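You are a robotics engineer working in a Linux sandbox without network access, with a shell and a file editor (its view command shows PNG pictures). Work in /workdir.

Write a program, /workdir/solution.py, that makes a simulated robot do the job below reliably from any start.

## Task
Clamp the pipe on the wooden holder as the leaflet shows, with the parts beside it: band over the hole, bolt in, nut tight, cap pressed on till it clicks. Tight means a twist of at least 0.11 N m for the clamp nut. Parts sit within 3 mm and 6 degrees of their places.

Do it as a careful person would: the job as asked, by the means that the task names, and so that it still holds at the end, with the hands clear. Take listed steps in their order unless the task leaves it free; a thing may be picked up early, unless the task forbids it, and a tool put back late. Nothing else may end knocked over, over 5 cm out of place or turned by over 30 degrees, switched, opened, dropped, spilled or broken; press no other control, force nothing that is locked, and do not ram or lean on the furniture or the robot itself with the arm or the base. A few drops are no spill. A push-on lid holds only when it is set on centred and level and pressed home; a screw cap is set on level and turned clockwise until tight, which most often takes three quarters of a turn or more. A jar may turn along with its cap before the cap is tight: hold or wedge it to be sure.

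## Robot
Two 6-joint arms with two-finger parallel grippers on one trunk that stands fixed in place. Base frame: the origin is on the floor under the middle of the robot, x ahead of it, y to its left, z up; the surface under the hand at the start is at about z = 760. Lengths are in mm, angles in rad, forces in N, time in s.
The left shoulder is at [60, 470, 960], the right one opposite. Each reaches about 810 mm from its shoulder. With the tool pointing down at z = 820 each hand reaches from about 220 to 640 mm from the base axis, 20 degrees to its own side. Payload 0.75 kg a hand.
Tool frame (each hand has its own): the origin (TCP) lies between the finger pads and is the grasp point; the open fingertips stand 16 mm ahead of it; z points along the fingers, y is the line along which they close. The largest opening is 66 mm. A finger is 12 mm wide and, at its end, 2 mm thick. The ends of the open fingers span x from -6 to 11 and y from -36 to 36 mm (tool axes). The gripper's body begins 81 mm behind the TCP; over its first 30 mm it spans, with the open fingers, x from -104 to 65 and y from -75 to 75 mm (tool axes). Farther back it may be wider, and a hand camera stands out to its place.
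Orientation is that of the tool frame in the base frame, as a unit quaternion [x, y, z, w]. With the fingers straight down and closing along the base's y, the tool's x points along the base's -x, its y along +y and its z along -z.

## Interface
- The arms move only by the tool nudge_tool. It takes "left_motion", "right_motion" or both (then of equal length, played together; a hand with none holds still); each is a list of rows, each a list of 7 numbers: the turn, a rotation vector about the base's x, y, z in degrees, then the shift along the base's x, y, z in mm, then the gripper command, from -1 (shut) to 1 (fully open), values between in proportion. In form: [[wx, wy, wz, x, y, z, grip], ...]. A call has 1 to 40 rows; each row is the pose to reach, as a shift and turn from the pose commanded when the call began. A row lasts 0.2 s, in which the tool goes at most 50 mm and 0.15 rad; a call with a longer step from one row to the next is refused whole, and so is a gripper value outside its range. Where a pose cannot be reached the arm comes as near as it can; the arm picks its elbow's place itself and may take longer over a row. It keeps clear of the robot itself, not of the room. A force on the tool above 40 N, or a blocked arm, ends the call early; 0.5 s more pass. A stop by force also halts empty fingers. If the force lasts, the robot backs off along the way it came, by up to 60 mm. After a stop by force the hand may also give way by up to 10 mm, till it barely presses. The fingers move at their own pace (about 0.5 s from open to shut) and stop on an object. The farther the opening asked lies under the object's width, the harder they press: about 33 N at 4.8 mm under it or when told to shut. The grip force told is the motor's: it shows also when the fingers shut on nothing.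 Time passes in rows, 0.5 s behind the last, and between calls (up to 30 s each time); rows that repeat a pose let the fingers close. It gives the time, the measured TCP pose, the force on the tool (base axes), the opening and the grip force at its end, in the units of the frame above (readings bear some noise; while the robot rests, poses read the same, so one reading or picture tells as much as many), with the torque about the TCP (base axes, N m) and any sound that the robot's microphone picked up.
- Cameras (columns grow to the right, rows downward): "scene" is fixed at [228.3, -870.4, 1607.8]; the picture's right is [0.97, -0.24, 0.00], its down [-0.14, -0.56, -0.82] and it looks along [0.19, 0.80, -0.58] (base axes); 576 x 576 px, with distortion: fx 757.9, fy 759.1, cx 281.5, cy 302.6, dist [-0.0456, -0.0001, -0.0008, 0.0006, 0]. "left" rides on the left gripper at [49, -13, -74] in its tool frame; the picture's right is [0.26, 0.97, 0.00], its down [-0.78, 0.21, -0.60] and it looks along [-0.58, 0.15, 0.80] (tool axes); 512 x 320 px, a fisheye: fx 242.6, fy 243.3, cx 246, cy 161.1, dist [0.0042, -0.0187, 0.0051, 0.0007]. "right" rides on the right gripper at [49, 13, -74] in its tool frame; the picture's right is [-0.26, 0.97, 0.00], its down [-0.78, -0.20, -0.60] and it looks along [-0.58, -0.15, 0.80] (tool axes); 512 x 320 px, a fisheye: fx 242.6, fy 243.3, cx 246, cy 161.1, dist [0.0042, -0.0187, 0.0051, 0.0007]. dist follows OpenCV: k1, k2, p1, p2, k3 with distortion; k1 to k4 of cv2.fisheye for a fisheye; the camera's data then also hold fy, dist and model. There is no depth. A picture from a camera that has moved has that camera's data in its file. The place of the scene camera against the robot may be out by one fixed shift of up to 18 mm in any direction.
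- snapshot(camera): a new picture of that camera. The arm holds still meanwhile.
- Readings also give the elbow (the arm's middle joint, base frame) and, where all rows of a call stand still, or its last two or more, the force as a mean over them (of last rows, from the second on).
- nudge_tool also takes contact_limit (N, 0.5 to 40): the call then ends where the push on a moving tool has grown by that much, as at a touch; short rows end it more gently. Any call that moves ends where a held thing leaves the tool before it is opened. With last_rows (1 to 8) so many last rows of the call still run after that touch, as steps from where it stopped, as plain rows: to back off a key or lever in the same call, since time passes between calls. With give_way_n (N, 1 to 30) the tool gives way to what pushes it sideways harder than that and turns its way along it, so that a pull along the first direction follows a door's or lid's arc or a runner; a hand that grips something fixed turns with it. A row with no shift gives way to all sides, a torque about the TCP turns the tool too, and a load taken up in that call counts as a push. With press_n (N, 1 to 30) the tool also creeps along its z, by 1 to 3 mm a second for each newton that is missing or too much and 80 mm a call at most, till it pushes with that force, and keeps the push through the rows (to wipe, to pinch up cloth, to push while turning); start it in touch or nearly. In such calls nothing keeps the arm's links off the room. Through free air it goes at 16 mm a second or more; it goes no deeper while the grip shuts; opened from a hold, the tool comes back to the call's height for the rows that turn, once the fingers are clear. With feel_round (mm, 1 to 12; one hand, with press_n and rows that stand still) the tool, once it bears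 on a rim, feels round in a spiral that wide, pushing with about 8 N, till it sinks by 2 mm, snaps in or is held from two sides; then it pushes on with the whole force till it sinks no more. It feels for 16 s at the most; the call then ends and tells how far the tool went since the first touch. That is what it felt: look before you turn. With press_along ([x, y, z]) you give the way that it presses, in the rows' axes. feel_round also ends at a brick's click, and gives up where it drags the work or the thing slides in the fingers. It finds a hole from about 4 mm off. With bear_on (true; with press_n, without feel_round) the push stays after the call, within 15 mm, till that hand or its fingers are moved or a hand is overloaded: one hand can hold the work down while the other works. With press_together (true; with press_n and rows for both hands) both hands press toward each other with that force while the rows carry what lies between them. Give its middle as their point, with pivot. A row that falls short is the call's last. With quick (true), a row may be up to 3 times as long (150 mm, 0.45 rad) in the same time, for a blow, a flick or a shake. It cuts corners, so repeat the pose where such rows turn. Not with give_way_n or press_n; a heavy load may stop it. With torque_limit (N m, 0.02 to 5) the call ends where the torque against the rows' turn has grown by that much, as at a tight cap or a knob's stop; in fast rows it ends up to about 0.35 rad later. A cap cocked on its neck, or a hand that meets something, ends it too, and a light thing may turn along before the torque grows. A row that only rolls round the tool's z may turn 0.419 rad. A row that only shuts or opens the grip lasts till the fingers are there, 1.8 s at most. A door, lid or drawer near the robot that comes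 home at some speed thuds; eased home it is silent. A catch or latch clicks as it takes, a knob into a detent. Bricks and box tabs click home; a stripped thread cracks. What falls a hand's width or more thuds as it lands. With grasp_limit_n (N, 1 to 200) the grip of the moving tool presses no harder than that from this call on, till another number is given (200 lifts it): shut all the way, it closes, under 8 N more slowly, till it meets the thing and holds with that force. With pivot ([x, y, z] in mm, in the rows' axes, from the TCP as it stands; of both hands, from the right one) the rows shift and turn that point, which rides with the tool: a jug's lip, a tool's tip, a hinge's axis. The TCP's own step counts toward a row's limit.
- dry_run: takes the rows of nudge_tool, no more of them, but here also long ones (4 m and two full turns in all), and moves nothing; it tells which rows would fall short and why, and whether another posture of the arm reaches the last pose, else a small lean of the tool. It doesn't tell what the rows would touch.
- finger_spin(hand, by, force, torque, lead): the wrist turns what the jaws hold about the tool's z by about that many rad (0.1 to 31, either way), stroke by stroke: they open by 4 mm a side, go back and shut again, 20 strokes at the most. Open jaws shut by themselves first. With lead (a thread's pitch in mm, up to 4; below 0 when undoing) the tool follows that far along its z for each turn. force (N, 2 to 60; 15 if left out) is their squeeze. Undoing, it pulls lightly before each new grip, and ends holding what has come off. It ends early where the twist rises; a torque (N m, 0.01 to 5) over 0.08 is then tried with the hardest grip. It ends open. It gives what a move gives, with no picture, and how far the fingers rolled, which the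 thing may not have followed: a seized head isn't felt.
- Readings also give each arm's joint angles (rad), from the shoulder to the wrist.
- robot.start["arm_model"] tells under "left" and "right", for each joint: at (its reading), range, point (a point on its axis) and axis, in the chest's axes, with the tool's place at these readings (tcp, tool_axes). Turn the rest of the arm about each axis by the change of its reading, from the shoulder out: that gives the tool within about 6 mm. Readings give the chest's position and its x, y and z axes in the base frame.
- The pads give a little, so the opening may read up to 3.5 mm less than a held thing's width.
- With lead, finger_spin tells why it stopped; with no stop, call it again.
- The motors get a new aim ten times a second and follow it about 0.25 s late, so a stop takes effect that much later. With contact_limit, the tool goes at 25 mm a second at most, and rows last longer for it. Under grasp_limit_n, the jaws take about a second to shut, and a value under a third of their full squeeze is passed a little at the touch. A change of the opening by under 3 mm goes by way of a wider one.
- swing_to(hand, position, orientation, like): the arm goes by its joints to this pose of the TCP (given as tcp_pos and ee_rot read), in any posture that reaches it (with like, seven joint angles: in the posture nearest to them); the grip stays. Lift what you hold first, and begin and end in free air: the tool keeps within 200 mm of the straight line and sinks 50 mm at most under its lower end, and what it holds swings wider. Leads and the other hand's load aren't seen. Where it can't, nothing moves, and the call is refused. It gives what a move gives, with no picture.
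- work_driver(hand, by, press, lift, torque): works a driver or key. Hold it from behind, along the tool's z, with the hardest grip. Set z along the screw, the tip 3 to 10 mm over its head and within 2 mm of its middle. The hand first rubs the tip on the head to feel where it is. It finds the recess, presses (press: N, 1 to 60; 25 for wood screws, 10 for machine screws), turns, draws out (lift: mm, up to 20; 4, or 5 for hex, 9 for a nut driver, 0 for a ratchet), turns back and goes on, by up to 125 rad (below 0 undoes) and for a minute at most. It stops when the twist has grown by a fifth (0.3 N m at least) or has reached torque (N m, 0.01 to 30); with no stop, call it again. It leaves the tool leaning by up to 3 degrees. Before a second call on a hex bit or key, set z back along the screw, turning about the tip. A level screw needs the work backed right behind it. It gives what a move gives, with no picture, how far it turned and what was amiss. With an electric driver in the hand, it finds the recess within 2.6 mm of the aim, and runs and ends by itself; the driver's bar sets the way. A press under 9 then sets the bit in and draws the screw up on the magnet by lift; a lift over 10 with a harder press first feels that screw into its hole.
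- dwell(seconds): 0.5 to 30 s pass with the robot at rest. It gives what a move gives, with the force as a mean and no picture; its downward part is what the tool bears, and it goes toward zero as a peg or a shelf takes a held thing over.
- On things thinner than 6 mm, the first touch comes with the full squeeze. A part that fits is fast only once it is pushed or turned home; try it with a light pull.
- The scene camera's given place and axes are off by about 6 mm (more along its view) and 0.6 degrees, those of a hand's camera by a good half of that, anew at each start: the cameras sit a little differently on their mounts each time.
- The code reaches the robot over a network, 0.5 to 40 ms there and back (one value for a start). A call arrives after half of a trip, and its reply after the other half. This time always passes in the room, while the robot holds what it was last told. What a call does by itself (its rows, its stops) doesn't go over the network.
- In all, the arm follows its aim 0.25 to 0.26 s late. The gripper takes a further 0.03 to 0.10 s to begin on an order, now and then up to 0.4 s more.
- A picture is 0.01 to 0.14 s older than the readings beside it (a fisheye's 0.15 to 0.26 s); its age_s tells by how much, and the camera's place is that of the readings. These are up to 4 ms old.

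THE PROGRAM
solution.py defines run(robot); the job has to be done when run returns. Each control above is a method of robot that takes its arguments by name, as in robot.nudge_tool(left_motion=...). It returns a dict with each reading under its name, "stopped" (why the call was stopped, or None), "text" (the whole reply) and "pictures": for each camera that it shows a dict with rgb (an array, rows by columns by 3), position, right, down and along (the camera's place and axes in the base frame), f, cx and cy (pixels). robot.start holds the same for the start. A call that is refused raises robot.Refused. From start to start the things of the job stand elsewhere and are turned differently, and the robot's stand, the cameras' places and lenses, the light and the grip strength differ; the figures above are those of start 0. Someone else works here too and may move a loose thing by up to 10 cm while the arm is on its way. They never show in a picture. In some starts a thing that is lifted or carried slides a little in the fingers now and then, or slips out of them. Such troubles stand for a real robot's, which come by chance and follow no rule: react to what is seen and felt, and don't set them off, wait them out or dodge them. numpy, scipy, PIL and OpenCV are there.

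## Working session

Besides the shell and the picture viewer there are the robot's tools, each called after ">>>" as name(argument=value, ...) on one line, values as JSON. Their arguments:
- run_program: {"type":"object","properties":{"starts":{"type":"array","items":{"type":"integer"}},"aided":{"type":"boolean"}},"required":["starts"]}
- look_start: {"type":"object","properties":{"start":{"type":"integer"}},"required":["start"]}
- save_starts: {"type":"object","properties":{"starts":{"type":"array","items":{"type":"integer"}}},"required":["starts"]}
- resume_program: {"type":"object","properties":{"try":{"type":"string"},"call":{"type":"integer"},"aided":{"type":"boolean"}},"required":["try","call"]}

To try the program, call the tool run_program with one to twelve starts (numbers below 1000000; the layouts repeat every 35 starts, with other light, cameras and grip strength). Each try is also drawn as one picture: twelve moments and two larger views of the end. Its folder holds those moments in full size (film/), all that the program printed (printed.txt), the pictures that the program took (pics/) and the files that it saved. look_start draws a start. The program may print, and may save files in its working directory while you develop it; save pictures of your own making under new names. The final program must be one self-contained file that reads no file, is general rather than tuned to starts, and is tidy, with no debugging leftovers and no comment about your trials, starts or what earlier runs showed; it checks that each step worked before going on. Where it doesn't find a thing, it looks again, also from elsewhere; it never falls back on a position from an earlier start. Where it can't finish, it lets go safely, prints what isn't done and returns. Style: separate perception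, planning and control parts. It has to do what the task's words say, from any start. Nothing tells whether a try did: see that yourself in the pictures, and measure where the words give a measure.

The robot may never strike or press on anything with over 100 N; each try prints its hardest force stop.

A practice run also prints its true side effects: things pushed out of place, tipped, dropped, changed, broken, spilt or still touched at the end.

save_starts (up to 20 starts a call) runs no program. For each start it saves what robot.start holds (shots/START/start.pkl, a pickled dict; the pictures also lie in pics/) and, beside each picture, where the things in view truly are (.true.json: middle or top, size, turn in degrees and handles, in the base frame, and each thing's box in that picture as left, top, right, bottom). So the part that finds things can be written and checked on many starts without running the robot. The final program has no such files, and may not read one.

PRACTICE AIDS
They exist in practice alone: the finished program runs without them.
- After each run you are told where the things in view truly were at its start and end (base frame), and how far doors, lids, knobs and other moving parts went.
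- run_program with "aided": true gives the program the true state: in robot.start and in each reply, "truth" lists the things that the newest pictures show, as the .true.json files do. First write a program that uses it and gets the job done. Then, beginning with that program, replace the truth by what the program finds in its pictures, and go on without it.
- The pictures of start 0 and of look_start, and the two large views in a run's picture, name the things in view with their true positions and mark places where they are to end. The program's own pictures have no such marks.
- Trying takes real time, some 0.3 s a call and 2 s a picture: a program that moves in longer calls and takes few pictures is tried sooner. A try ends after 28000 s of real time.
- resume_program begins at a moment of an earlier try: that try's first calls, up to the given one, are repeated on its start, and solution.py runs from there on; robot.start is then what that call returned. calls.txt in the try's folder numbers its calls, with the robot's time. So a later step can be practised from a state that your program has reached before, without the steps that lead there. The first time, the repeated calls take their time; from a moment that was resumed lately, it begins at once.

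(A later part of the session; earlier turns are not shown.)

```bash
cd /workdir && cat src/a_geometry.py src/b_fit.py
```

```text
"""Clamp the pipe on the wooden holder: band over the hole, bolt in, nut tight, cap on.

The program has five parts: geometry, perception, planning, control and the job itself.
Lengths are in mm and angles in rad unless a name says degrees; poses are 4 x 4 matrices.
"""
import itertools

import cv2
import numpy as np
from scipy.spatial import ConvexHull
from scipy.spatial.transform import Rotation

# ======================================================================================
# Geometry
# ======================================================================================

X, Y, Z = np.eye(3)
DEG = np.pi / 180


def unit(v):
    v = np.asarray(v, float)
    return v / (np.linalg.norm(v, axis=-1, keepdims=True) + 1e-12)


def turn(rotvec):
    return cv2.Rodrigues(np.asarray(rotvec, float))[0]


def rotvec_of(rot):
    return Rotation.from_matrix(rot).as_rotvec()


def pose(pos=(0, 0, 0), rot=None):
    t = np.eye(4)
    t[:3, 3] = pos
    if rot is not None:
        t[:3, :3] = rot
    return t


def spin(axis, angle):
    return pose(rot=turn(np.asarray(axis, float) * angle))


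def inverse(t):
    return pose(-t[:3, :3].T @ t[:3, 3], t[:3, :3].T)


def apply(t, points):
    return np.asarray(points, float) @ t[:3, :3].T + t[:3, 3]


def twist_pose(d):
    """The pose of a small motion given as (shift, rotation vector)."""
    return pose(d[:3], turn(d[3:]))


def twist_of(t):
    return np.r_[t[:3, 3], rotvec_of(t[:3, :3])]


def skew(v):
    return np.array([[0, -v[2], v[1]], [v[2], 0, -v[0]], [-v[1], v[0], 0]])


def adjoint(t):
    """Carries a small motion from the frame t into the frame that t is given in."""
    rot = t[:3, :3]
    return np.block([[rot, skew(t[:3, 3]) @ rot], [np.zeros((3, 3)), rot]])


def spread(shift, degrees):
    """Covariance of a pose from its standard deviations in mm and degrees."""
    return np.diag(np.r_[np.ones(3) * shift, np.ones(3) * DEG * degrees] ** 2)


def carried(t, cov):
    a = adjoint(t)
    return a @ cov @ a.T


def wrap(angle, period=2 * np.pi):
    return (angle + period / 2) % period - period / 2


def yaw_of(t):
    return np.arctan2(t[1, 0] - t[0, 1], t[0, 0] + t[1, 1])


def frame_along(axis):
    """A rotation whose z is the given axis."""
    z = unit(axis)
    x = unit(np.cross(Y if abs(z[1]) < 0.9 else -Z, z))
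    return np.array([x, np.cross(z, x), z]).T


def slerp(a, b, s):
    """The pose at the share s of the straight way from a to b."""
    rot = turn(s * rotvec_of(b[:3, :3] @ a[:3, :3].T)) @ a[:3, :3]
    return pose(a[:3, 3] + s * (b[:3, 3] - a[:3, 3]), rot)


# ======================================================================================
# Perception: solids, pictures, and the fit of a solid's edges to a picture
# ======================================================================================

PLAIN, PALE, DARK = 0, 1, 2   # an edge's inner side: anything, greyer than wood, darker


def along_line(a, b, step):
    n = max(1, int(round(np.linalg.norm(b - a) / step)))
    return a + np.outer((np.arange(n) + 0.5) / n, b - a), np.tile(unit(b - a), (n, 1))


class Hull:
    """A convex solid round some points, which only hides other things."""

    weight = 0

    def __init__(self, points):
        planes = np.unique(ConvexHull(points).equations.round(4), axis=0)
        self.normals, self.offsets = planes[:, :3], -planes[:, 3]

    def hides(self, points, eye, margin):
        start = points @ self.normals.T - self.offsets - margin
        rate = (eye - points) @ self.normals.T
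        at = -start / np.where(np.abs(rate) < 1e-9, 1e-9, rate)
        enter = np.where(rate < 0, at, 0).max(1)
        leave = np.where(rate >= 0, at, 1).min(1)
        return np.maximum(enter, 0) < np.minimum(leave, 1)


class Prism(Hull):
    """A convex outline in x, y drawn out from z0 to z1, and set at a pose."""

    def __init__(self, outline, z0, z1, at=None, kind=PLAIN, step=4.0, weight=1.0, skip=()):
        self.at = np.eye(4) if at is None else at
        self.kind, self.weight = kind, weight
        outline = np.asarray(outline, float)
        n = len(outline)
        low, high = (apply(self.at, np.c_[outline, np.full(n, z)]) for z in (z0, z1))
        up = self.at[:3, 2]
        sides = unit(np.cross(np.roll(low, -1, 0) - low, up))
        self.normals = np.vstack([sides, -up, up])
        self.offsets = np.einsum('ij,ij->i', self.normals, np.vstack([low, low[0], high[0]]))
        self.lines = []
        for i in range(n):
            j = (i + 1) % n
            for a, b, faces in ((low[i], low[j], (i, n)), (high[i], high[j], (i, n + 1)),
                                (low[j], high[j], (i, j))):
                if not set(faces) & set(skip):
                    self.lines.append((along_line(a, b, step), faces))

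    def edges(self, eye):
        facing = self.normals @ eye > self.offsets
        for (points, tangents), (f, g) in self.lines:
            if facing[f] or facing[g]:
                outward = np.tile(unit(self.normals[f] + self.normals[g]), (len(points), 1))
                outline = facing[f] != facing[g]
                yield points, tangents, outward, self.kind if outline else PLAIN, \
                    self.weight * (1.0 if outline else 0.6)


def box(x, y, z, **style):
    return Prism([(x[0], y[0]), (x[1], y[0]), (x[1], y[1]), (x[0], y[1])], *z, **style)


class Cylinder:
    """A round solid along the z of a pose; rims tells which of its two ends show as edges."""

    def __init__(self, radius, z0, z1, at=None, kind=PLAIN, step=4.0, weight=1.0,
                 rims=(True, True), sides=True):
        self.at = np.eye(4) if at is None else at
        self.radius, self.ends, self.rims, self.sides = radius, (z0, z1), rims, sides
        self.kind, self.step, self.weight = kind, step, weight

    def edges(self, eye):
        rot, r = self.at[:3, :3], self.radius
        e = apply(inverse(self.at), eye)
        towards, far = np.arctan2(e[1], e[0]), np.hypot(e[0], e[1])
        half = np.arccos(min(1.0, r / far))
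        if self.sides and far > r:
            for a in (towards - half, towards + half):
                out = np.array([np.cos(a), np.sin(a), 0])
                points, tangents = along_line(r * out + self.ends[0] * Z,
                                              r * out + self.ends[1] * Z, self.step)
                yield apply(self.at, points), tangents @ rot.T, \
                    np.tile(rot @ out, (len(points), 1)), self.kind, self.weight
        a = np.linspace(0, 2 * np.pi, max(12, int(2 * np.pi * r / self.step)), endpoint=False)
        out = np.c_[np.cos(a), np.sin(a), 0 * a]
        near = np.abs(wrap(a - towards)) < half
        for z, sign, shown in zip(self.ends, (-1, 1), self.rims):
            facing = sign * (e[2] - z) > 0
            groups = ((~near, True), (near, False)) if facing else ((near, True),)
            for chosen, outline in groups if shown else ():
                o = out[chosen]
                yield apply(self.at, r * o + z * Z), np.cross(Z, o) @ rot.T, \
                    unit(o + sign * Z) @ rot.T, self.kind if outline else PLAIN, \
                    self.weight * (1.0 if outline else 0.6)

    def hides(self, points, eye, margin):
        back = inverse(self.at)
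        p = apply(back, points)
        d = apply(back, eye) - p
        a = (d[:, :2] ** 2).sum(1) + 1e-9
        b = (p[:, :2] * d[:, :2]).sum(1)
        root = b * b - a * ((p[:, :2] ** 2).sum(1) - (self.radius + margin) ** 2)
        s = np.sqrt(np.maximum(root, 0))
        dz = np.where(np.abs(d[:, 2]) < 1e-9, 1e-9, d[:, 2])
        t0, t1 = (self.ends[0] - margin - p[:, 2]) / dz, (self.ends[1] + margin - p[:, 2]) / dz
        enter = np.maximum.reduce([(-b - s) / a, np.minimum(t0, t1), 0 * a])
        leave = np.minimum.reduce([(-b + s) / a, np.maximum(t0, t1), 1 + 0 * a])
        return (root > 0) & (enter < leave)


class Stroke:
    """Edges that hide nothing: lines through corners, with the inner side on their left."""

    def __init__(self, corners, normal, kind=PLAIN, step=2.0, weight=1.0):
        corners, self.normal = np.asarray(corners, float), np.asarray(normal, float)
        parts = [along_line(a, b, step) for a, b in zip(corners, corners[1:])]
        self.points, self.tangents = (np.vstack(p) for p in zip(*parts))
        self.kind, self.weight = kind, weight

    def edges(self, eye):
        yield self.points, self.tangents, np.cross(self.tangents, self.normal), \
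            self.kind, self.weight

    def hides(self, points, eye, margin):
        return np.zeros(len(points), bool)


class Edges:
    """The edge points of some solids that an eye sees; others are (pose, solids) in the way."""

    def __init__(self, solids, eye, others=()):
        found = [e for s in solids if s.weight for e in s.edges(eye) if len(e[0])]
        self.points, self.tangents, self.outward = (
            np.vstack([e[i] for e in found]) for i in range(3))
        self.kinds, self.weights = (
            np.concatenate([np.full(len(e[0]), e[i]) for e in found]) for i in (3, 4))
        hidden = np.zeros(len(self.points), bool)
        for solid in solids:
            hidden |= solid.hides(self.points, eye, -0.25)
        for at, things in others:
            back = inverse(at)
            points, other_eye = apply(back, self.points), apply(back, eye)
            for solid in things:
                hidden |= solid.hides(points, other_eye, -0.8)
        self.keep(~hidden)

    def keep(self, chosen):
        for name in ('points', 'tangents', 'outward', 'kinds', 'weights'):
            setattr(self, name, getattr(self, name)[chosen])


class Picture:
    """A camera's picture with its lens, its colour features and the pixels that can be used."""

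    DIRECTIONS = 16

    def __init__(self, data):
        self.rgb = np.asarray(data['rgb'])
        self.focal = np.array([data['f'], data.get('fy', data['f'])])
        self.centre = np.array([data['cx'], data['cy']])
        self.dist = np.asarray(data.get('dist', np.zeros(5)), float)
        self.fisheye = data.get('model') == 'fisheye'
        axes = np.array([data['right'], data['down'], data['along']], float).T
        self.told = pose(data['position'], Rotation.from_matrix(axes).as_matrix())
        smooth = cv2.GaussianBlur(self.rgb.astype(np.float32), (0, 0), 0.6)
        r, g, b = cv2.split(smooth)
        self.light = np.sqrt((r + g + b) / 765 + 0.01)
        self.grey = (b - (r + g) / 2) / (b + (r + g) / 2 + 30)
        self.features = cv2.merge([self.light, 1.3 * self.grey, (r - g) / (r + g + 30)])
        rows, cols = np.indices(r.shape)
        self.usable = np.ones(r.shape, np.uint8)
        if self.fisheye:
            self.usable[np.hypot(cols - self.centre[0], rows - self.centre[1]) > 256] = 0
        self.usable[[0, 1, -2, -1]] = 0
        self.usable[:, [0, 1, -2, -1]] = 0
        self._maps = {}

    def project(self, p):
        k = self.dist
        if self.fisheye:
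            r = np.hypot(p[..., 0], p[..., 1]) + 1e-9
            t = np.arctan2(r, p[..., 2])
            s = t * t
            scale = t * (1 + s * (k[0] + s * (k[1] + s * (k[2] + s * k[3])))) / r
        else:
            depth = np.maximum(p[..., 2], 1e-3)
            s = np.minimum((p[..., 0] ** 2 + p[..., 1] ** 2) / depth ** 2, 1.0)
            scale = (1 + s * (k[0] + s * k[1])) / depth
        return self.centre + self.focal * p[..., :2] * scale[..., None]

    def rays(self, pixels):
        m = (np.asarray(pixels, float) - self.centre) / self.focal
        d = np.linalg.norm(m, axis=-1, keepdims=True) + 1e-12
        t, k = d, self.dist
        for _ in range(6):
            s = t * t
            t = d / (1 + s * (k[0] + s * (k[1] + self.fisheye * s * (k[2] + s * k[3]))))
        angle = t if self.fisheye else np.arctan(t)
        return np.concatenate([np.sin(angle) * m / d, np.cos(angle)], -1)

    def index(self, pixels):
        h, w = self.usable.shape
        return np.clip(pixels[..., 1] + 0.5, 0, h - 1).astype(np.int32), \
            np.clip(pixels[..., 0] + 0.5, 0, w - 1).astype(np.int32)

    def shows(self, pixels):
        return self.usable[self.index(pixels)] > 0

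    def sample(self, image, pixels):
        grid = np.atleast_3d(pixels.astype(np.float32).T).T if pixels.ndim < 3 else \
            pixels.astype(np.float32)
        found = cv2.remap(image, grid.reshape(-1, pixels.shape[-2], 2), None, cv2.INTER_LINEAR,
                          borderMode=cv2.BORDER_REPLICATE)
        return found.reshape(pixels.shape[:-1] + image.shape[2:])

    def edge_maps(self, kind, reach):
        """How much each pixel looks like an edge of this kind, for each outward direction."""
        if (kind, reach) in self._maps:
            return self._maps[kind, reach]
        maps = np.empty((self.DIRECTIONS,) + self.usable.shape, np.uint8)
        if reach:
            square = np.ones((2 * reach + 1,) * 2, np.uint8)
            for i, m in enumerate(self.edge_maps(kind, 0)):
                maps[i] = cv2.blur(cv2.dilate(m, square), (reach // 2 * 2 + 3,) * 2)
        else:
            gx, gy = ([cv2.Sobel(f, -1, *d, scale=0.25) for f in cv2.split(self.features)]
                      for d in ((1, 0), (0, 1)))
            xx, xy, yy = (sum(p * q for p, q in zip(u, v)) for u, v in ((gx, gx), (gx, gy), (gy, gy)))
            half = self.DIRECTIONS // 2
            ways = [(float(np.cos(a)), float(np.sin(a))) for a in np.arange(half) * np.pi / half]
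            sizes = [cv2.sqrt(np.abs(c * c * xx + 2 * c * s * xy + s * s * yy)) for c, s in ways]
            for i, (c, s) in enumerate(ways):
                light, grey = c * gx[0] + s * gy[0], c * gx[1] + s * gy[1]
                across = 0.9 * sizes[(i + half // 2) % half]
                for j, sign in ((i, 1), (i + half, -1)):
                    g = np.maximum(contrast(sizes[i], sign * light, sign * grey, kind) - across, 0)
                    maps[j] = cv2.divide(g, g + 0.06, scale=255, dtype=cv2.CV_8U) * self.usable
        self._maps[kind, reach] = maps
        return maps


def contrast(size, lighter, greyer, kind):
    """How well a change of the features from inside to outside suits an edge's kind."""
    if kind == PALE:
        return np.maximum(0.6 * size - 0.9 * greyer, 0)
    if kind == DARK:
        return size * (lighter > 0)
    return size


class Fit:
    """Where a thing stands in a camera's frame, and how well the picture bears that out."""

    def __init__(self, at, info, pull, support, count):
        self.at, self.info, self.pull = at, info, pull
        self.support, self.count = support, count
        self.merit = (support - 0.2) * count ** 0.5


def linearise(picture, edges, at):
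    """Pixels, outward pixel normals, and how the pixels move with the thing's own motion."""
    rot = at[:3, :3]
    p = apply(at, edges.points)
    pixels = picture.project(p)
    by_shift = np.stack([(picture.project(p + 0.05 * axis) - pixels) / 0.05 for axis in rot.T], -1)
    by_turn = np.cross(edges.points[:, None], by_shift)
    tangent = np.einsum('nij,nj->ni', by_shift, edges.tangents)
    normals = unit(tangent[:, ::-1] * (1, -1))
    outward = np.einsum('nij,nj,ni->n', by_shift, edges.outward, normals)
    return pixels, normals * np.where(outward < 0, -1, 1)[:, None], \
        np.concatenate([by_shift, by_turn], -1)


def edge_scores(picture, edges, pixels, normals, reach):
    """The mean edge response for each of many placings of the same edge points."""
    bins = np.round(np.arctan2(normals[..., 1], normals[..., 0]) / (2 * np.pi)
                    * picture.DIRECTIONS).astype(int) % picture.DIRECTIONS
    rows, cols = picture.index(pixels)
    flat = rows * picture.usable.shape[1] + cols
    response = np.zeros(flat.shape, np.float32)
    for kind in np.unique(edges.kinds):
        i = edges.kinds == kind
        response[:, i] = picture.edge_maps(kind, reach).take(
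            flat[:, i] + bins[i] * picture.usable.size)
    response[picture.usable.take(flat) == 0] = 50 + 6 * reach
    return response @ edges.weights / edges.weights.sum() / 255


def search(picture, solids, at, cov, others=(), tries=2500, keep=3):
    """The few (score, pose) within the given uncertainty that best suit the picture's edges."""
    edges = Edges(solids, inverse(at)[:3, 3], others)
    if len(edges.points) < 4:
        return [(0.0, at)]
    rng = np.random.default_rng(0)
    edges.keep(rng.permutation(len(edges.points))[:160])
    pixels, normals, motion = linearise(picture, edges, at)
    root = np.linalg.cholesky(cov + 1e-12 * np.eye(6))
    motion = (motion @ root).reshape(-1, 6)
    size = np.sqrt((motion ** 2).sum() / len(pixels))
    guesses = 1.2 * rng.standard_normal((tries, 6))
    guesses[0] = 0
    _, gains, axes = np.linalg.svd(motion / np.sqrt(len(pixels)), full_matrices=False)
    for reach in [r for r in (6, 3) if r < size / 2] + [1, 1]:
        moved = np.float32(pixels + (guesses @ motion.T).reshape(len(guesses), -1, 2))
        scores = edge_scores(picture, edges, moved, normals, reach) - 0.004 * (guesses ** 2).sum(1)
        order = np.argsort(-scores)[:40]
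        best = guesses[order]
        width = np.minimum(0.5, 0.6 * reach / gains)
        guesses = np.vstack([best, np.repeat(best, 30, 0)
                             + (rng.standard_normal((1200, 6)) * width) @ axes])
    chosen = []
    for score, guess in zip(scores[order], best):
        if all(np.linalg.norm(gains * (axes @ (guess - c))) > 2.5 for _, c in chosen):
            chosen.append((score, guess))
    return [(score, at @ twist_pose(root @ c)) for score, c in chosen[:keep]]


def edge_candidates(picture, edges, pixels, normals, reach):
    """Offsets along each normal at which the picture has an edge, and their strengths."""
    steps = np.arange(-reach - 1, reach + 1.01, 0.5)
    line = pixels[:, None] + steps[:, None] * normals[:, None]
    side = (normals[:, ::-1] * (1, -1))[:, None]
    profile = sum(picture.sample(picture.features, line + s * side) for s in (-1, 0, 1)) / 3
    change = profile[:, 3:] - profile[:, :-3]
    strength = np.zeros(change.shape[:2])
    for kind in np.unique(edges.kinds):
        c = change[edges.kinds == kind]
        strength[edges.kinds == kind] = contrast(np.linalg.norm(c, axis=-1), c[..., 0], c[..., 1], kind)
    before, here, after = strength[:, :-2], strength[:, 1:-1], strength[:, 2:]
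    peak = (here >= before) & (here > after) & (here > 0.012)
    offsets = steps[2:-3] + 0.25 + 0.25 * (after - before) / np.maximum(
        2 * here - before - after, 1e-6) * peak
    return offsets, peak * here / (here + 0.05)


def refine(picture, solids, at, prior, cov, others=()):
    """Robust least squares of the edge offsets, starting from at and held by the prior."""
    weight_of_prior = np.linalg.inv(cov + 1e-12 * np.eye(6))
    fit = Fit(prior, np.zeros((6, 6)), np.zeros(6), 0.0, 0)
    for widths in ((2.5, 2.0, 1.5), (1.2, 1.0, 0.8), (0.7, 0.7, 0.7)):
        edges = Edges(solids, inverse(at)[:3, 3], others)
        edges.keep(picture.shows(picture.project(apply(at, edges.points))))
        if len(edges.points) < 6:
            return fit
        pixels, normals, motion = linearise(picture, edges, at)
        rate = np.einsum('ni,nij->nj', normals, motion)
        offsets, strength = edge_candidates(picture, edges, pixels, normals, 5)
        away = twist_of(inverse(prior) @ at)
        step, each = np.zeros(6), np.arange(len(pixels))
        for width in widths:
            miss = offsets - (rate @ step)[:, None]
            belief = strength / (1 + (miss / (1.6 * width)) ** 2) ** 2
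            best = belief.argmax(1)
            weights = belief[each, best] * edges.weights / 0.8
            info = rate.T @ (rate * weights[:, None])
            pull = rate.T @ (weights * offsets[each, best])
            step = np.linalg.solve(info + weight_of_prior, pull - weight_of_prior @ away)
        at = at @ twist_pose(step)
        support = belief[each, best] @ edges.weights / edges.weights.sum()
        fit = Fit(at, info, pull - info @ step, support, len(pixels))
    return fit


def locate(picture, solids, prior, cov, others=(), **how):
    """The best fit of the solids near a prior pose; cov is in the thing's own frame."""
    weight_of_prior = np.linalg.inv(cov + 1e-12 * np.eye(6))

    def merit(fit):
        away = twist_of(inverse(prior) @ fit.at)
        return fit.merit - 0.03 * away @ weight_of_prior @ away

    return max((refine(picture, solids, at, prior, cov, others)
                for _, at in search(picture, solids, prior, cov, others, **how)), key=merit)



def best_fits(picture, solids, guesses, cov, others=(), keep=2):
    """Fits from the most promising of many guessed poses, best first; others as the camera has them."""
    def around(at):
        return [(inverse(at) @ place, things) for place, things in others]

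    found = sorted((search(picture, solids, at, cov, around(at), 1500, 1)[0] for at in guesses),
                   key=lambda f: -f[0])
    fits = [locate(picture, solids, at, cov / 16 + spread(0.5, 0.5), around(at), tries=500, keep=1)
            for _, at in found[:keep]]
    return sorted(fits, key=lambda fit: -fit.merit)
```

```bash
cd /workdir && cat src/c_models.py src/d_kinematics.py src/e_belief.py
```

```text
# ======================================================================================
# Perception: the shapes of the fingers and of the things of the job
# ======================================================================================

TIP_Z, TIP_X = 16.3, 3.5   # the fingertips' end and their middle, in the tool frame


def finger_edges(gap):
    """The outline of both fingers as the hand's camera sees it, in the tool frame."""
    strokes = []
    for s in (-1, 1):
        def at(x, out, z):
            return x, s * (gap / 2 + out), z
        strokes += [Stroke([at(7.2, 0, TIP_Z), at(-0.2, 0, TIP_Z)], s * -Z, DARK, 1.0),
                    Stroke([at(-1.16, 0, TIP_Z), at(-24.5, 6.3, -50)], s * -X, DARK, 2.5),
                    Stroke([at(8.16, 2.75, TIP_Z), at(15.65, 17.84, -20)], s * X, DARK, 2.0)]
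    return strokes


def finger_pieces(gap):
    """The corners of the convex pieces of both fingers, in the tool frame."""
    blade = [(8.2, 0, TIP_Z), (8.2, 2.8, TIP_Z), (-1.2, 0, TIP_Z), (-1.2, 2.8, TIP_Z),
             (-28, 7.2, -60), (20, 6, -40), (19.8, 26.2, -40), (-10, 30, -60)]
    knuckle = [(12 + 13 * np.cos(a), out, -52 + 13 * np.sin(a))
               for a in np.arange(8) * np.pi / 4 for out in (6, 36)]
    root = [(x, out, z) for x, z in ((-27, -58), (18, -58), (18, -80), (-27, -80))
            for out in (7, 45)]
    return [np.add(corners, (0, gap / 2, 0)) * (1, side, 1)
            for side in (-1, 1) for corners in (blade, knuckle, root)]


def hand_solids(gap):
    """A hand as it stands in the other camera's way."""
    body = [((-32, 66), (-34, 34), (-115, -66)), ((-32, 32), (-75, 75), (-115, -78)),
            ((-104, 38), (-38, 38), (-235, -81))]
    return [Hull(corners) for corners in finger_pieces(gap)] + [box(*b, weight=0) for b in body]


def mask_fingers(picture, mount, gap):
    """Marks the pixels that the fingers cover as unusable."""
    covered = np.zeros_like(picture.usable)
    for corners in finger_pieces(gap):
        points = np.vstack([(s * corners[:, None] + (1 - s) * corners).reshape(-1, 3)
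                            for s in (0.25, 0.5)])
        pixels = picture.project(apply(inverse(mount), points))
        cv2.fillConvexPoly(covered, cv2.convexHull(np.round(pixels).astype(np.int32)), 1)
    disc = cv2.getStructuringElement(cv2.MORPH_ELLIPSE, (7, 7))
    picture.usable[cv2.dilate(covered, disc) > 0] = 0


# The holder's frame lies on the table under the hole: y runs along the pipe toward its fixed
# end, x away from the robot. The band's frame is the same, but lies on the pipe's axis.
TABLE_Z = 760.0
PIPE_Z, PIPE_END, PIPE_R, BLOCK_Z = 50.0, -79.2, 13.35, 37.0
ALONG_Y = spin(X, -np.pi / 2)
ON_PIPE = pose((0, 0, PIPE_Z))


def circle(x, y, z, radius, n=8):
    a = np.linspace(0, 2 * np.pi, n + 1)
    return np.c_[x + radius * np.cos(a), y + radius * np.sin(a), z + 0 * a]


def mark_on_pipe(radius, n):
    points = circle(0, 0, 0, radius, n)
    points[:, 2] = PIPE_Z + np.sqrt(13.75 ** 2 - points[:, 0] ** 2)
    return points


HOLDER = [
    Cylinder(13.6, PIPE_END, 70, ON_PIPE @ ALONG_Y, PALE, rims=(True, False)),
    Cylinder(13.6, 88, 120, ON_PIPE @ ALONG_Y, PALE, rims=(False, False)),
    Cylinder(13.6, 70, 150, ON_PIPE @ ALONG_Y, weight=0),
    box((-59.9, -20.8), (-28.1, 28.1), (17.5, BLOCK_Z), kind=PALE, step=3),
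    box((-62.1, 35.4), (-110.3, 150), (0, 17.5), step=7, weight=0.7),
    box((-28, 28), (70.2, 86.8), (17.5, 36.4), weight=0.7),
    box((-28, 28), (120.2, 136.8), (17.5, 36.4), weight=0.7),
    Stroke(mark_on_pipe(6.65, 16), Z, PLAIN, 3),
    Stroke(mark_on_pipe(1.75, 8), Z, DARK, 2),
    *(Stroke(circle(x, y, 18.2, 3.4), Z, PALE, 3) for x in (-53.2, 26.9) for y in (-101.4, 142)),
]


LUG_TIP, LUG_HALF, LUG_TOP, SLOT_END = -47.3, 14.6, 7.0, -27.8
BAND_Z, DROOP = 49.3, -5.4   # how the loose band hangs: its height, and its lugs' fall in degrees


def forked_lug(z0, z1, weight):
    style = dict(kind=PALE, step=2.5, weight=weight)
    prong = [(LUG_TIP, -LUG_HALF), (SLOT_END, -LUG_HALF), (SLOT_END, -5.2), (-43.2, -5.2),
             (LUG_TIP, -7.0)]
    return [Prism(prong, z0, z1, skip=(1,), **style),
            Prism([(x, -y) for x, y in prong[::-1]], z0, z1, skip=(2,), **style),
            box((SLOT_END, -14.5), (-LUG_HALF, LUG_HALF), (z0, z1), skip=(1, 3), **style),
            box((SLOT_END, -27), (-5.2, 5.2), (z0, z1), skip=(0, 1, 2), **style)]


BAND = [Cylinder(15.4, -38, 38, ALONG_Y, PALE, 3), *forked_lug(4.9, LUG_TOP, 1.0),
        *forked_lug(-LUG_TOP, -4.9, 0.7)]


def hexagon(across):
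    a = (np.arange(6) + 0.5) * np.pi / 3
    return across / np.sqrt(3) * np.c_[np.cos(a), np.sin(a)]


# The small parts stand on the origins of their frames.
CAP_R, CAP_H, NUT_H, BOLT_H = 16.5, 27.0, 8.3, 30.0
CAP = [Cylinder(CAP_R, 0, CAP_H - 2.3, None, PALE, 3), Stroke(circle(0, 0, 0, 13.5, 24), Z, DARK, 3)]
NUT = [Prism(hexagon(14.3), 0, NUT_H, None, PALE, 2), Stroke(circle(0, 0, NUT_H, 4.8, 16), Z, DARK)]
BOLT = [Cylinder(10, 2.5, 5, None, PALE, 2.5, sides=False),
        box((-4.8, 4.8), (-4.8, 4.8), (5, 10), weight=0),
        Cylinder(4.7, 10, BOLT_H, None, PALE, 2, rims=(False, True))]
SOCKET = [Cylinder(9.5, 0, 63, None, PLAIN, 4, 0.6, rims=(True, False)),
          Stroke(circle(0, 0, 64, 9.3, 20), Z, PALE, 2.5)]

PAGE = pose((-72, 0, 2)) @ spin(Y, 30 * DEG) @ pose(rot=np.array([-Y, Z, -X]).T)
LEAFLET = [Stroke(apply(PAGE, [(x, y, 0) for x, y in corners]), PAGE[:3, 2], kind, 12, weight)
           for corners, kind, weight in (
               ([(-151, 0), (151, 0), (151, 212), (-151, 212), (-151, 0)], PALE, 1.0),
               ([(-140, 88), (140, 88)], PLAIN, 0.5))]
LEAFLET.append(Hull([(x, y, z) for x, z in ((-70, 0), (76, 0), (35, 184)) for y in (-150, 150)]))

SHAPES = {'holder': HOLDER, 'leaflet': LEAFLET, 'band': BAND, 'bolt': BOLT, 'nut': NUT, 'cap': CAP,
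          'socket': SOCKET}
LOOSE = ('band', 'cap', 'socket', 'bolt', 'nut')

# The ways in which each part rests on the table, the usual one first, each with the number of
# directions that it takes to try them all.
RESTS = {
    'band': [(pose((0, 0, 15.3)) @ spin(Y, -11 * DEG), 12)],
    'bolt': [(np.eye(4), 1), (pose((-12, 0, 10.6)) @ spin(Y, 101.4 * DEG), 12)],
    'nut': [(np.eye(4), 1)],
    'cap': [(np.eye(4), 1), (pose((-CAP_H / 2, 0, CAP_R)) @ spin(Y, np.pi / 2), 12),
            (pose(CAP_H * Z) @ spin(Y, np.pi), 1)],
    'socket': [(np.eye(4), 1)],
}


def resting_poses(name, x, y, ways=slice(None)):
    return [pose((x, y, TABLE_Z)) @ spin(Z, 2 * np.pi * k / count) @ rest
            for rest, count in RESTS[name][ways] for k in range(count)]


def sliding(at, shift, degrees):
    """The covariance of a thing that rests on a level surface, in its own axes."""
    return carried(pose(rot=at[:3, :3].T), spread((shift, shift, 0.2), np.array([0.25, 0.25, degrees])))

# ======================================================================================
# Geometry of the arms
# ======================================================================================

SIDES = ('left', 'right')
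SHOULDERS = {'left': np.array([60.0, 470, 960]), 'right': np.array([60.0, -470, 960])}
UPPER_ARM, FOREARM, HAND = np.array([59.55, 0, 300]), 300.0, 199.7
STRAIGHTEST = 0.42   # the elbow is never told to go straighter
JOINT_LOW = np.array([-2.9, -1.7, 0.53, -2.2, 0.15, -2.95])
JOINT_HIGH = np.array([2.9, 1.195, 2.75, 2.2, 2.1, 2.95])
DOWN = np.diag([-1.0, 1.0, -1.0])


def other_side(side):
    return SIDES[1 - SIDES.index(side)]


def joints_of(side, reply):
    """The six joint angles of a reply, signed alike for both arms."""
    q = np.array(reply[side + '_joint angles'], float)[[0, 1, 3, 4, 5, 6]]
    return q * (-1, 1, 1, -1, 1, -1) if side == 'left' else q


def chain(side, q):
    """The tool's pose, the joints' places, and each joint's motion as (shift, turn) columns."""
    at, rot, places, axes = SHOULDERS[side], np.eye(3), [], []
    for angle, axis, link in zip(q, (Z, Y, Y, Z, Y, Z),
                                 (0 * Z, UPPER_ARM, FOREARM * Z, 0 * Z, 0 * Z, HAND * Z)):
        places.append(at)
        axes.append(rot @ axis)
        rot = rot @ turn(axis * angle)
        at = at + rot @ link
    return pose(at, rot), np.array(places), np.hstack([np.cross(places, axes), axes]).T


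def forward(side, q):
    return chain(side, q)[0]


def solve(side, tools):
    """Joint angles for one tool pose or a stack of them; beyond reach, the nearest."""
    tools = np.asarray(tools)
    rot = tools[..., :3, :3]
    x, y, z = np.moveaxis(tools[..., :3, 3] - HAND * rot[..., 2] - SHOULDERS[side], -1, 0)
    waist, out = np.arctan2(y, x), np.hypot(x, y)
    upper, skewed = np.linalg.norm(UPPER_ARM), np.arctan2(UPPER_ARM[0], UPPER_ARM[2])
    bend = np.arccos(np.clip((out ** 2 + z ** 2 - upper ** 2 - FOREARM ** 2)
                             / (2 * upper * FOREARM), -1, np.cos(STRAIGHTEST - skewed)))
    lean = np.arctan2(out, z) - np.arctan2(FOREARM * np.sin(bend), upper + FOREARM * np.cos(bend))
    c, s, cw, sw = np.cos(lean + bend), np.sin(lean + bend), np.cos(waist), np.sin(waist)
    forearm = np.array([[cw * c, sw * c, -s], [-sw, cw, 0 * c], [cw * s, sw * s, c]])
    m = np.moveaxis(forearm, (0, 1), (-2, -1)) @ rot
    return np.stack([waist, lean - skewed, bend + skewed, np.arctan2(m[..., 1, 2], m[..., 0, 2]),
                     np.arccos(np.clip(m[..., 2, 2], -1, 1)),
                     np.arctan2(m[..., 2, 1], -m[..., 2, 0])], -1)


def joint_room(q):
    """How far the nearest joint is from the end of its useful range; below 0 out of reach."""
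    return np.minimum(q - JOINT_LOW, JOINT_HIGH - q).min(-1)

# ======================================================================================
# Perception: one Kalman filter for the arms' hidden errors and the places of the things
# ======================================================================================

JOINT_OFFSETS = np.diag([20, 22, 25, 45, 30, 60.0]) ** 2 * 1e-6
WOBBLE = spread(0.9, 0.3)   # what joint offsets leave unexplained; it changes with the posture
MOUNT_ERROR = spread(2.8, 0.35)
FIT_ERROR = spread(0.15, 0.15)


class Belief:
    """A tree of frames: each tool hangs on its arm, and cameras and things on any frame."""

    def __init__(self):
        self.slots, self.parents, self.values, self.joints = {}, {}, {}, {}
        self.cov, self.known = np.zeros((0, 0)), set()

    def add_arm(self, side, q, mount):
        self.joints[side] = q
        self.put(side + ' arm', None, np.zeros(6), JOINT_OFFSETS)
        self.put(side, side + ' arm', np.eye(4), WOBBLE)
        self.put(side + ' camera', side, mount, MOUNT_ERROR)

    def put(self, name, parent, value, cov):
        """Sets a frame anew, forgetting all that was known of it."""
        if name not in self.slots:
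            self.slots[name] = slice(len(self.cov), len(self.cov) + 6)
            self.cov = np.pad(self.cov, (0, 6))
        slot = self.slots[name]
        self.known.add(name)
        self.parents[name], self.values[name] = parent, value
        self.cov[slot], self.cov[:, slot] = 0, 0
        self.cov[slot, slot] = cov

    def loosen(self, name, cov):
        self.cov[self.slots[name], self.slots[name]] += cov

    def drop(self, name):
        """Nothing is known of this thing's place any more."""
        self.known.discard(name)

    def reframe(self, name, change):
        """Moves a thing's own frame within the thing."""
        rate, slot = np.eye(len(self.cov)), self.slots[name]
        rate[slot, slot] = adjoint(inverse(change))
        self.cov = rate @ self.cov @ rate.T
        self.values[name] = self.values[name] @ change

    def moved(self, side, q):
        way = np.linalg.norm(q - self.joints[side])
        self.joints[side] = q
        kept, slot = np.exp(-way / 1.2 - min(way, 0.02)), self.slots[side]
        self.values[side] = twist_pose(kept * twist_of(self.values[side]))
        self.cov[slot] *= kept
        self.cov[:, slot] *= kept
        self.loosen(side, (1 - kept ** 2) * WOBBLE)

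    def _trace(self, name):
        """A frame's pose in the base frame, and how it moves with the filter's state."""
        if name is None:
            return np.eye(4), np.zeros((6, len(self.cov)))
        at, rate = self._trace(self.parents[name])
        if name.endswith(' arm'):
            side = name.split()[0]
            at, _, rate[:, self.slots[name]] = chain(side, self.joints[side] + self.values[name])
        else:
            at = at @ self.values[name]
            rate[:, self.slots[name]] = adjoint(at)
        return at, rate

    def _relation(self, frame, name):
        (a, rate_a), (b, rate_b) = self._trace(frame), self._trace(name)
        return inverse(a) @ b, adjoint(inverse(b)) @ (rate_b - rate_a)

    def at(self, name, frame=None):
        return self._relation(frame, name)[0]

    def doubt(self, name, frame=None):
        """The covariance of a thing's pose against a frame, in the thing's own axes."""
        rate = self._relation(frame, name)[1]
        return rate @ self.cov @ rate.T

    def hang(self, name, parent):
        """From now on the thing moves with this parent."""
        at, rate = self._relation(parent, name)
        change = np.eye(len(self.cov))
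        change[self.slots[name]] = rate
        self.cov = change @ self.cov @ change.T
        self.parents[name], self.values[name] = parent, at

    def learn(self, frame, name, at, info, pull=np.zeros(6)):
        """Takes in that the thing was found at this pose in the frame, with this information."""
        before, step = dict(self.values), np.zeros(len(self.cov))
        for _ in range(3):
            expected, rate = self._relation(frame, name)
            shared = self.cov @ rate.T
            gain = shared @ np.linalg.inv(np.eye(6) + info @ (rate @ shared + FIT_ERROR))
            step = gain @ (pull + info @ (twist_of(inverse(expected) @ at) + rate @ step))
            for key, slot in self.slots.items():
                self.values[key] = before[key] + step[slot] if key.endswith(' arm') \
                    else before[key] @ twist_pose(step[slot])
        self.cov -= gain @ info @ shared.T
        self.cov = (self.cov + self.cov.T) / 2

    def joints_for(self, side, tools):
        """The joint readings at which the tool truly stands at these poses."""
        return solve(side, np.asarray(tools) @ inverse(self.values[side])) \
            - self.values[side + ' arm']

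    def tool_at(self, side, q):
        return forward(side, q + self.values[side + ' arm']) @ self.values[side]
```

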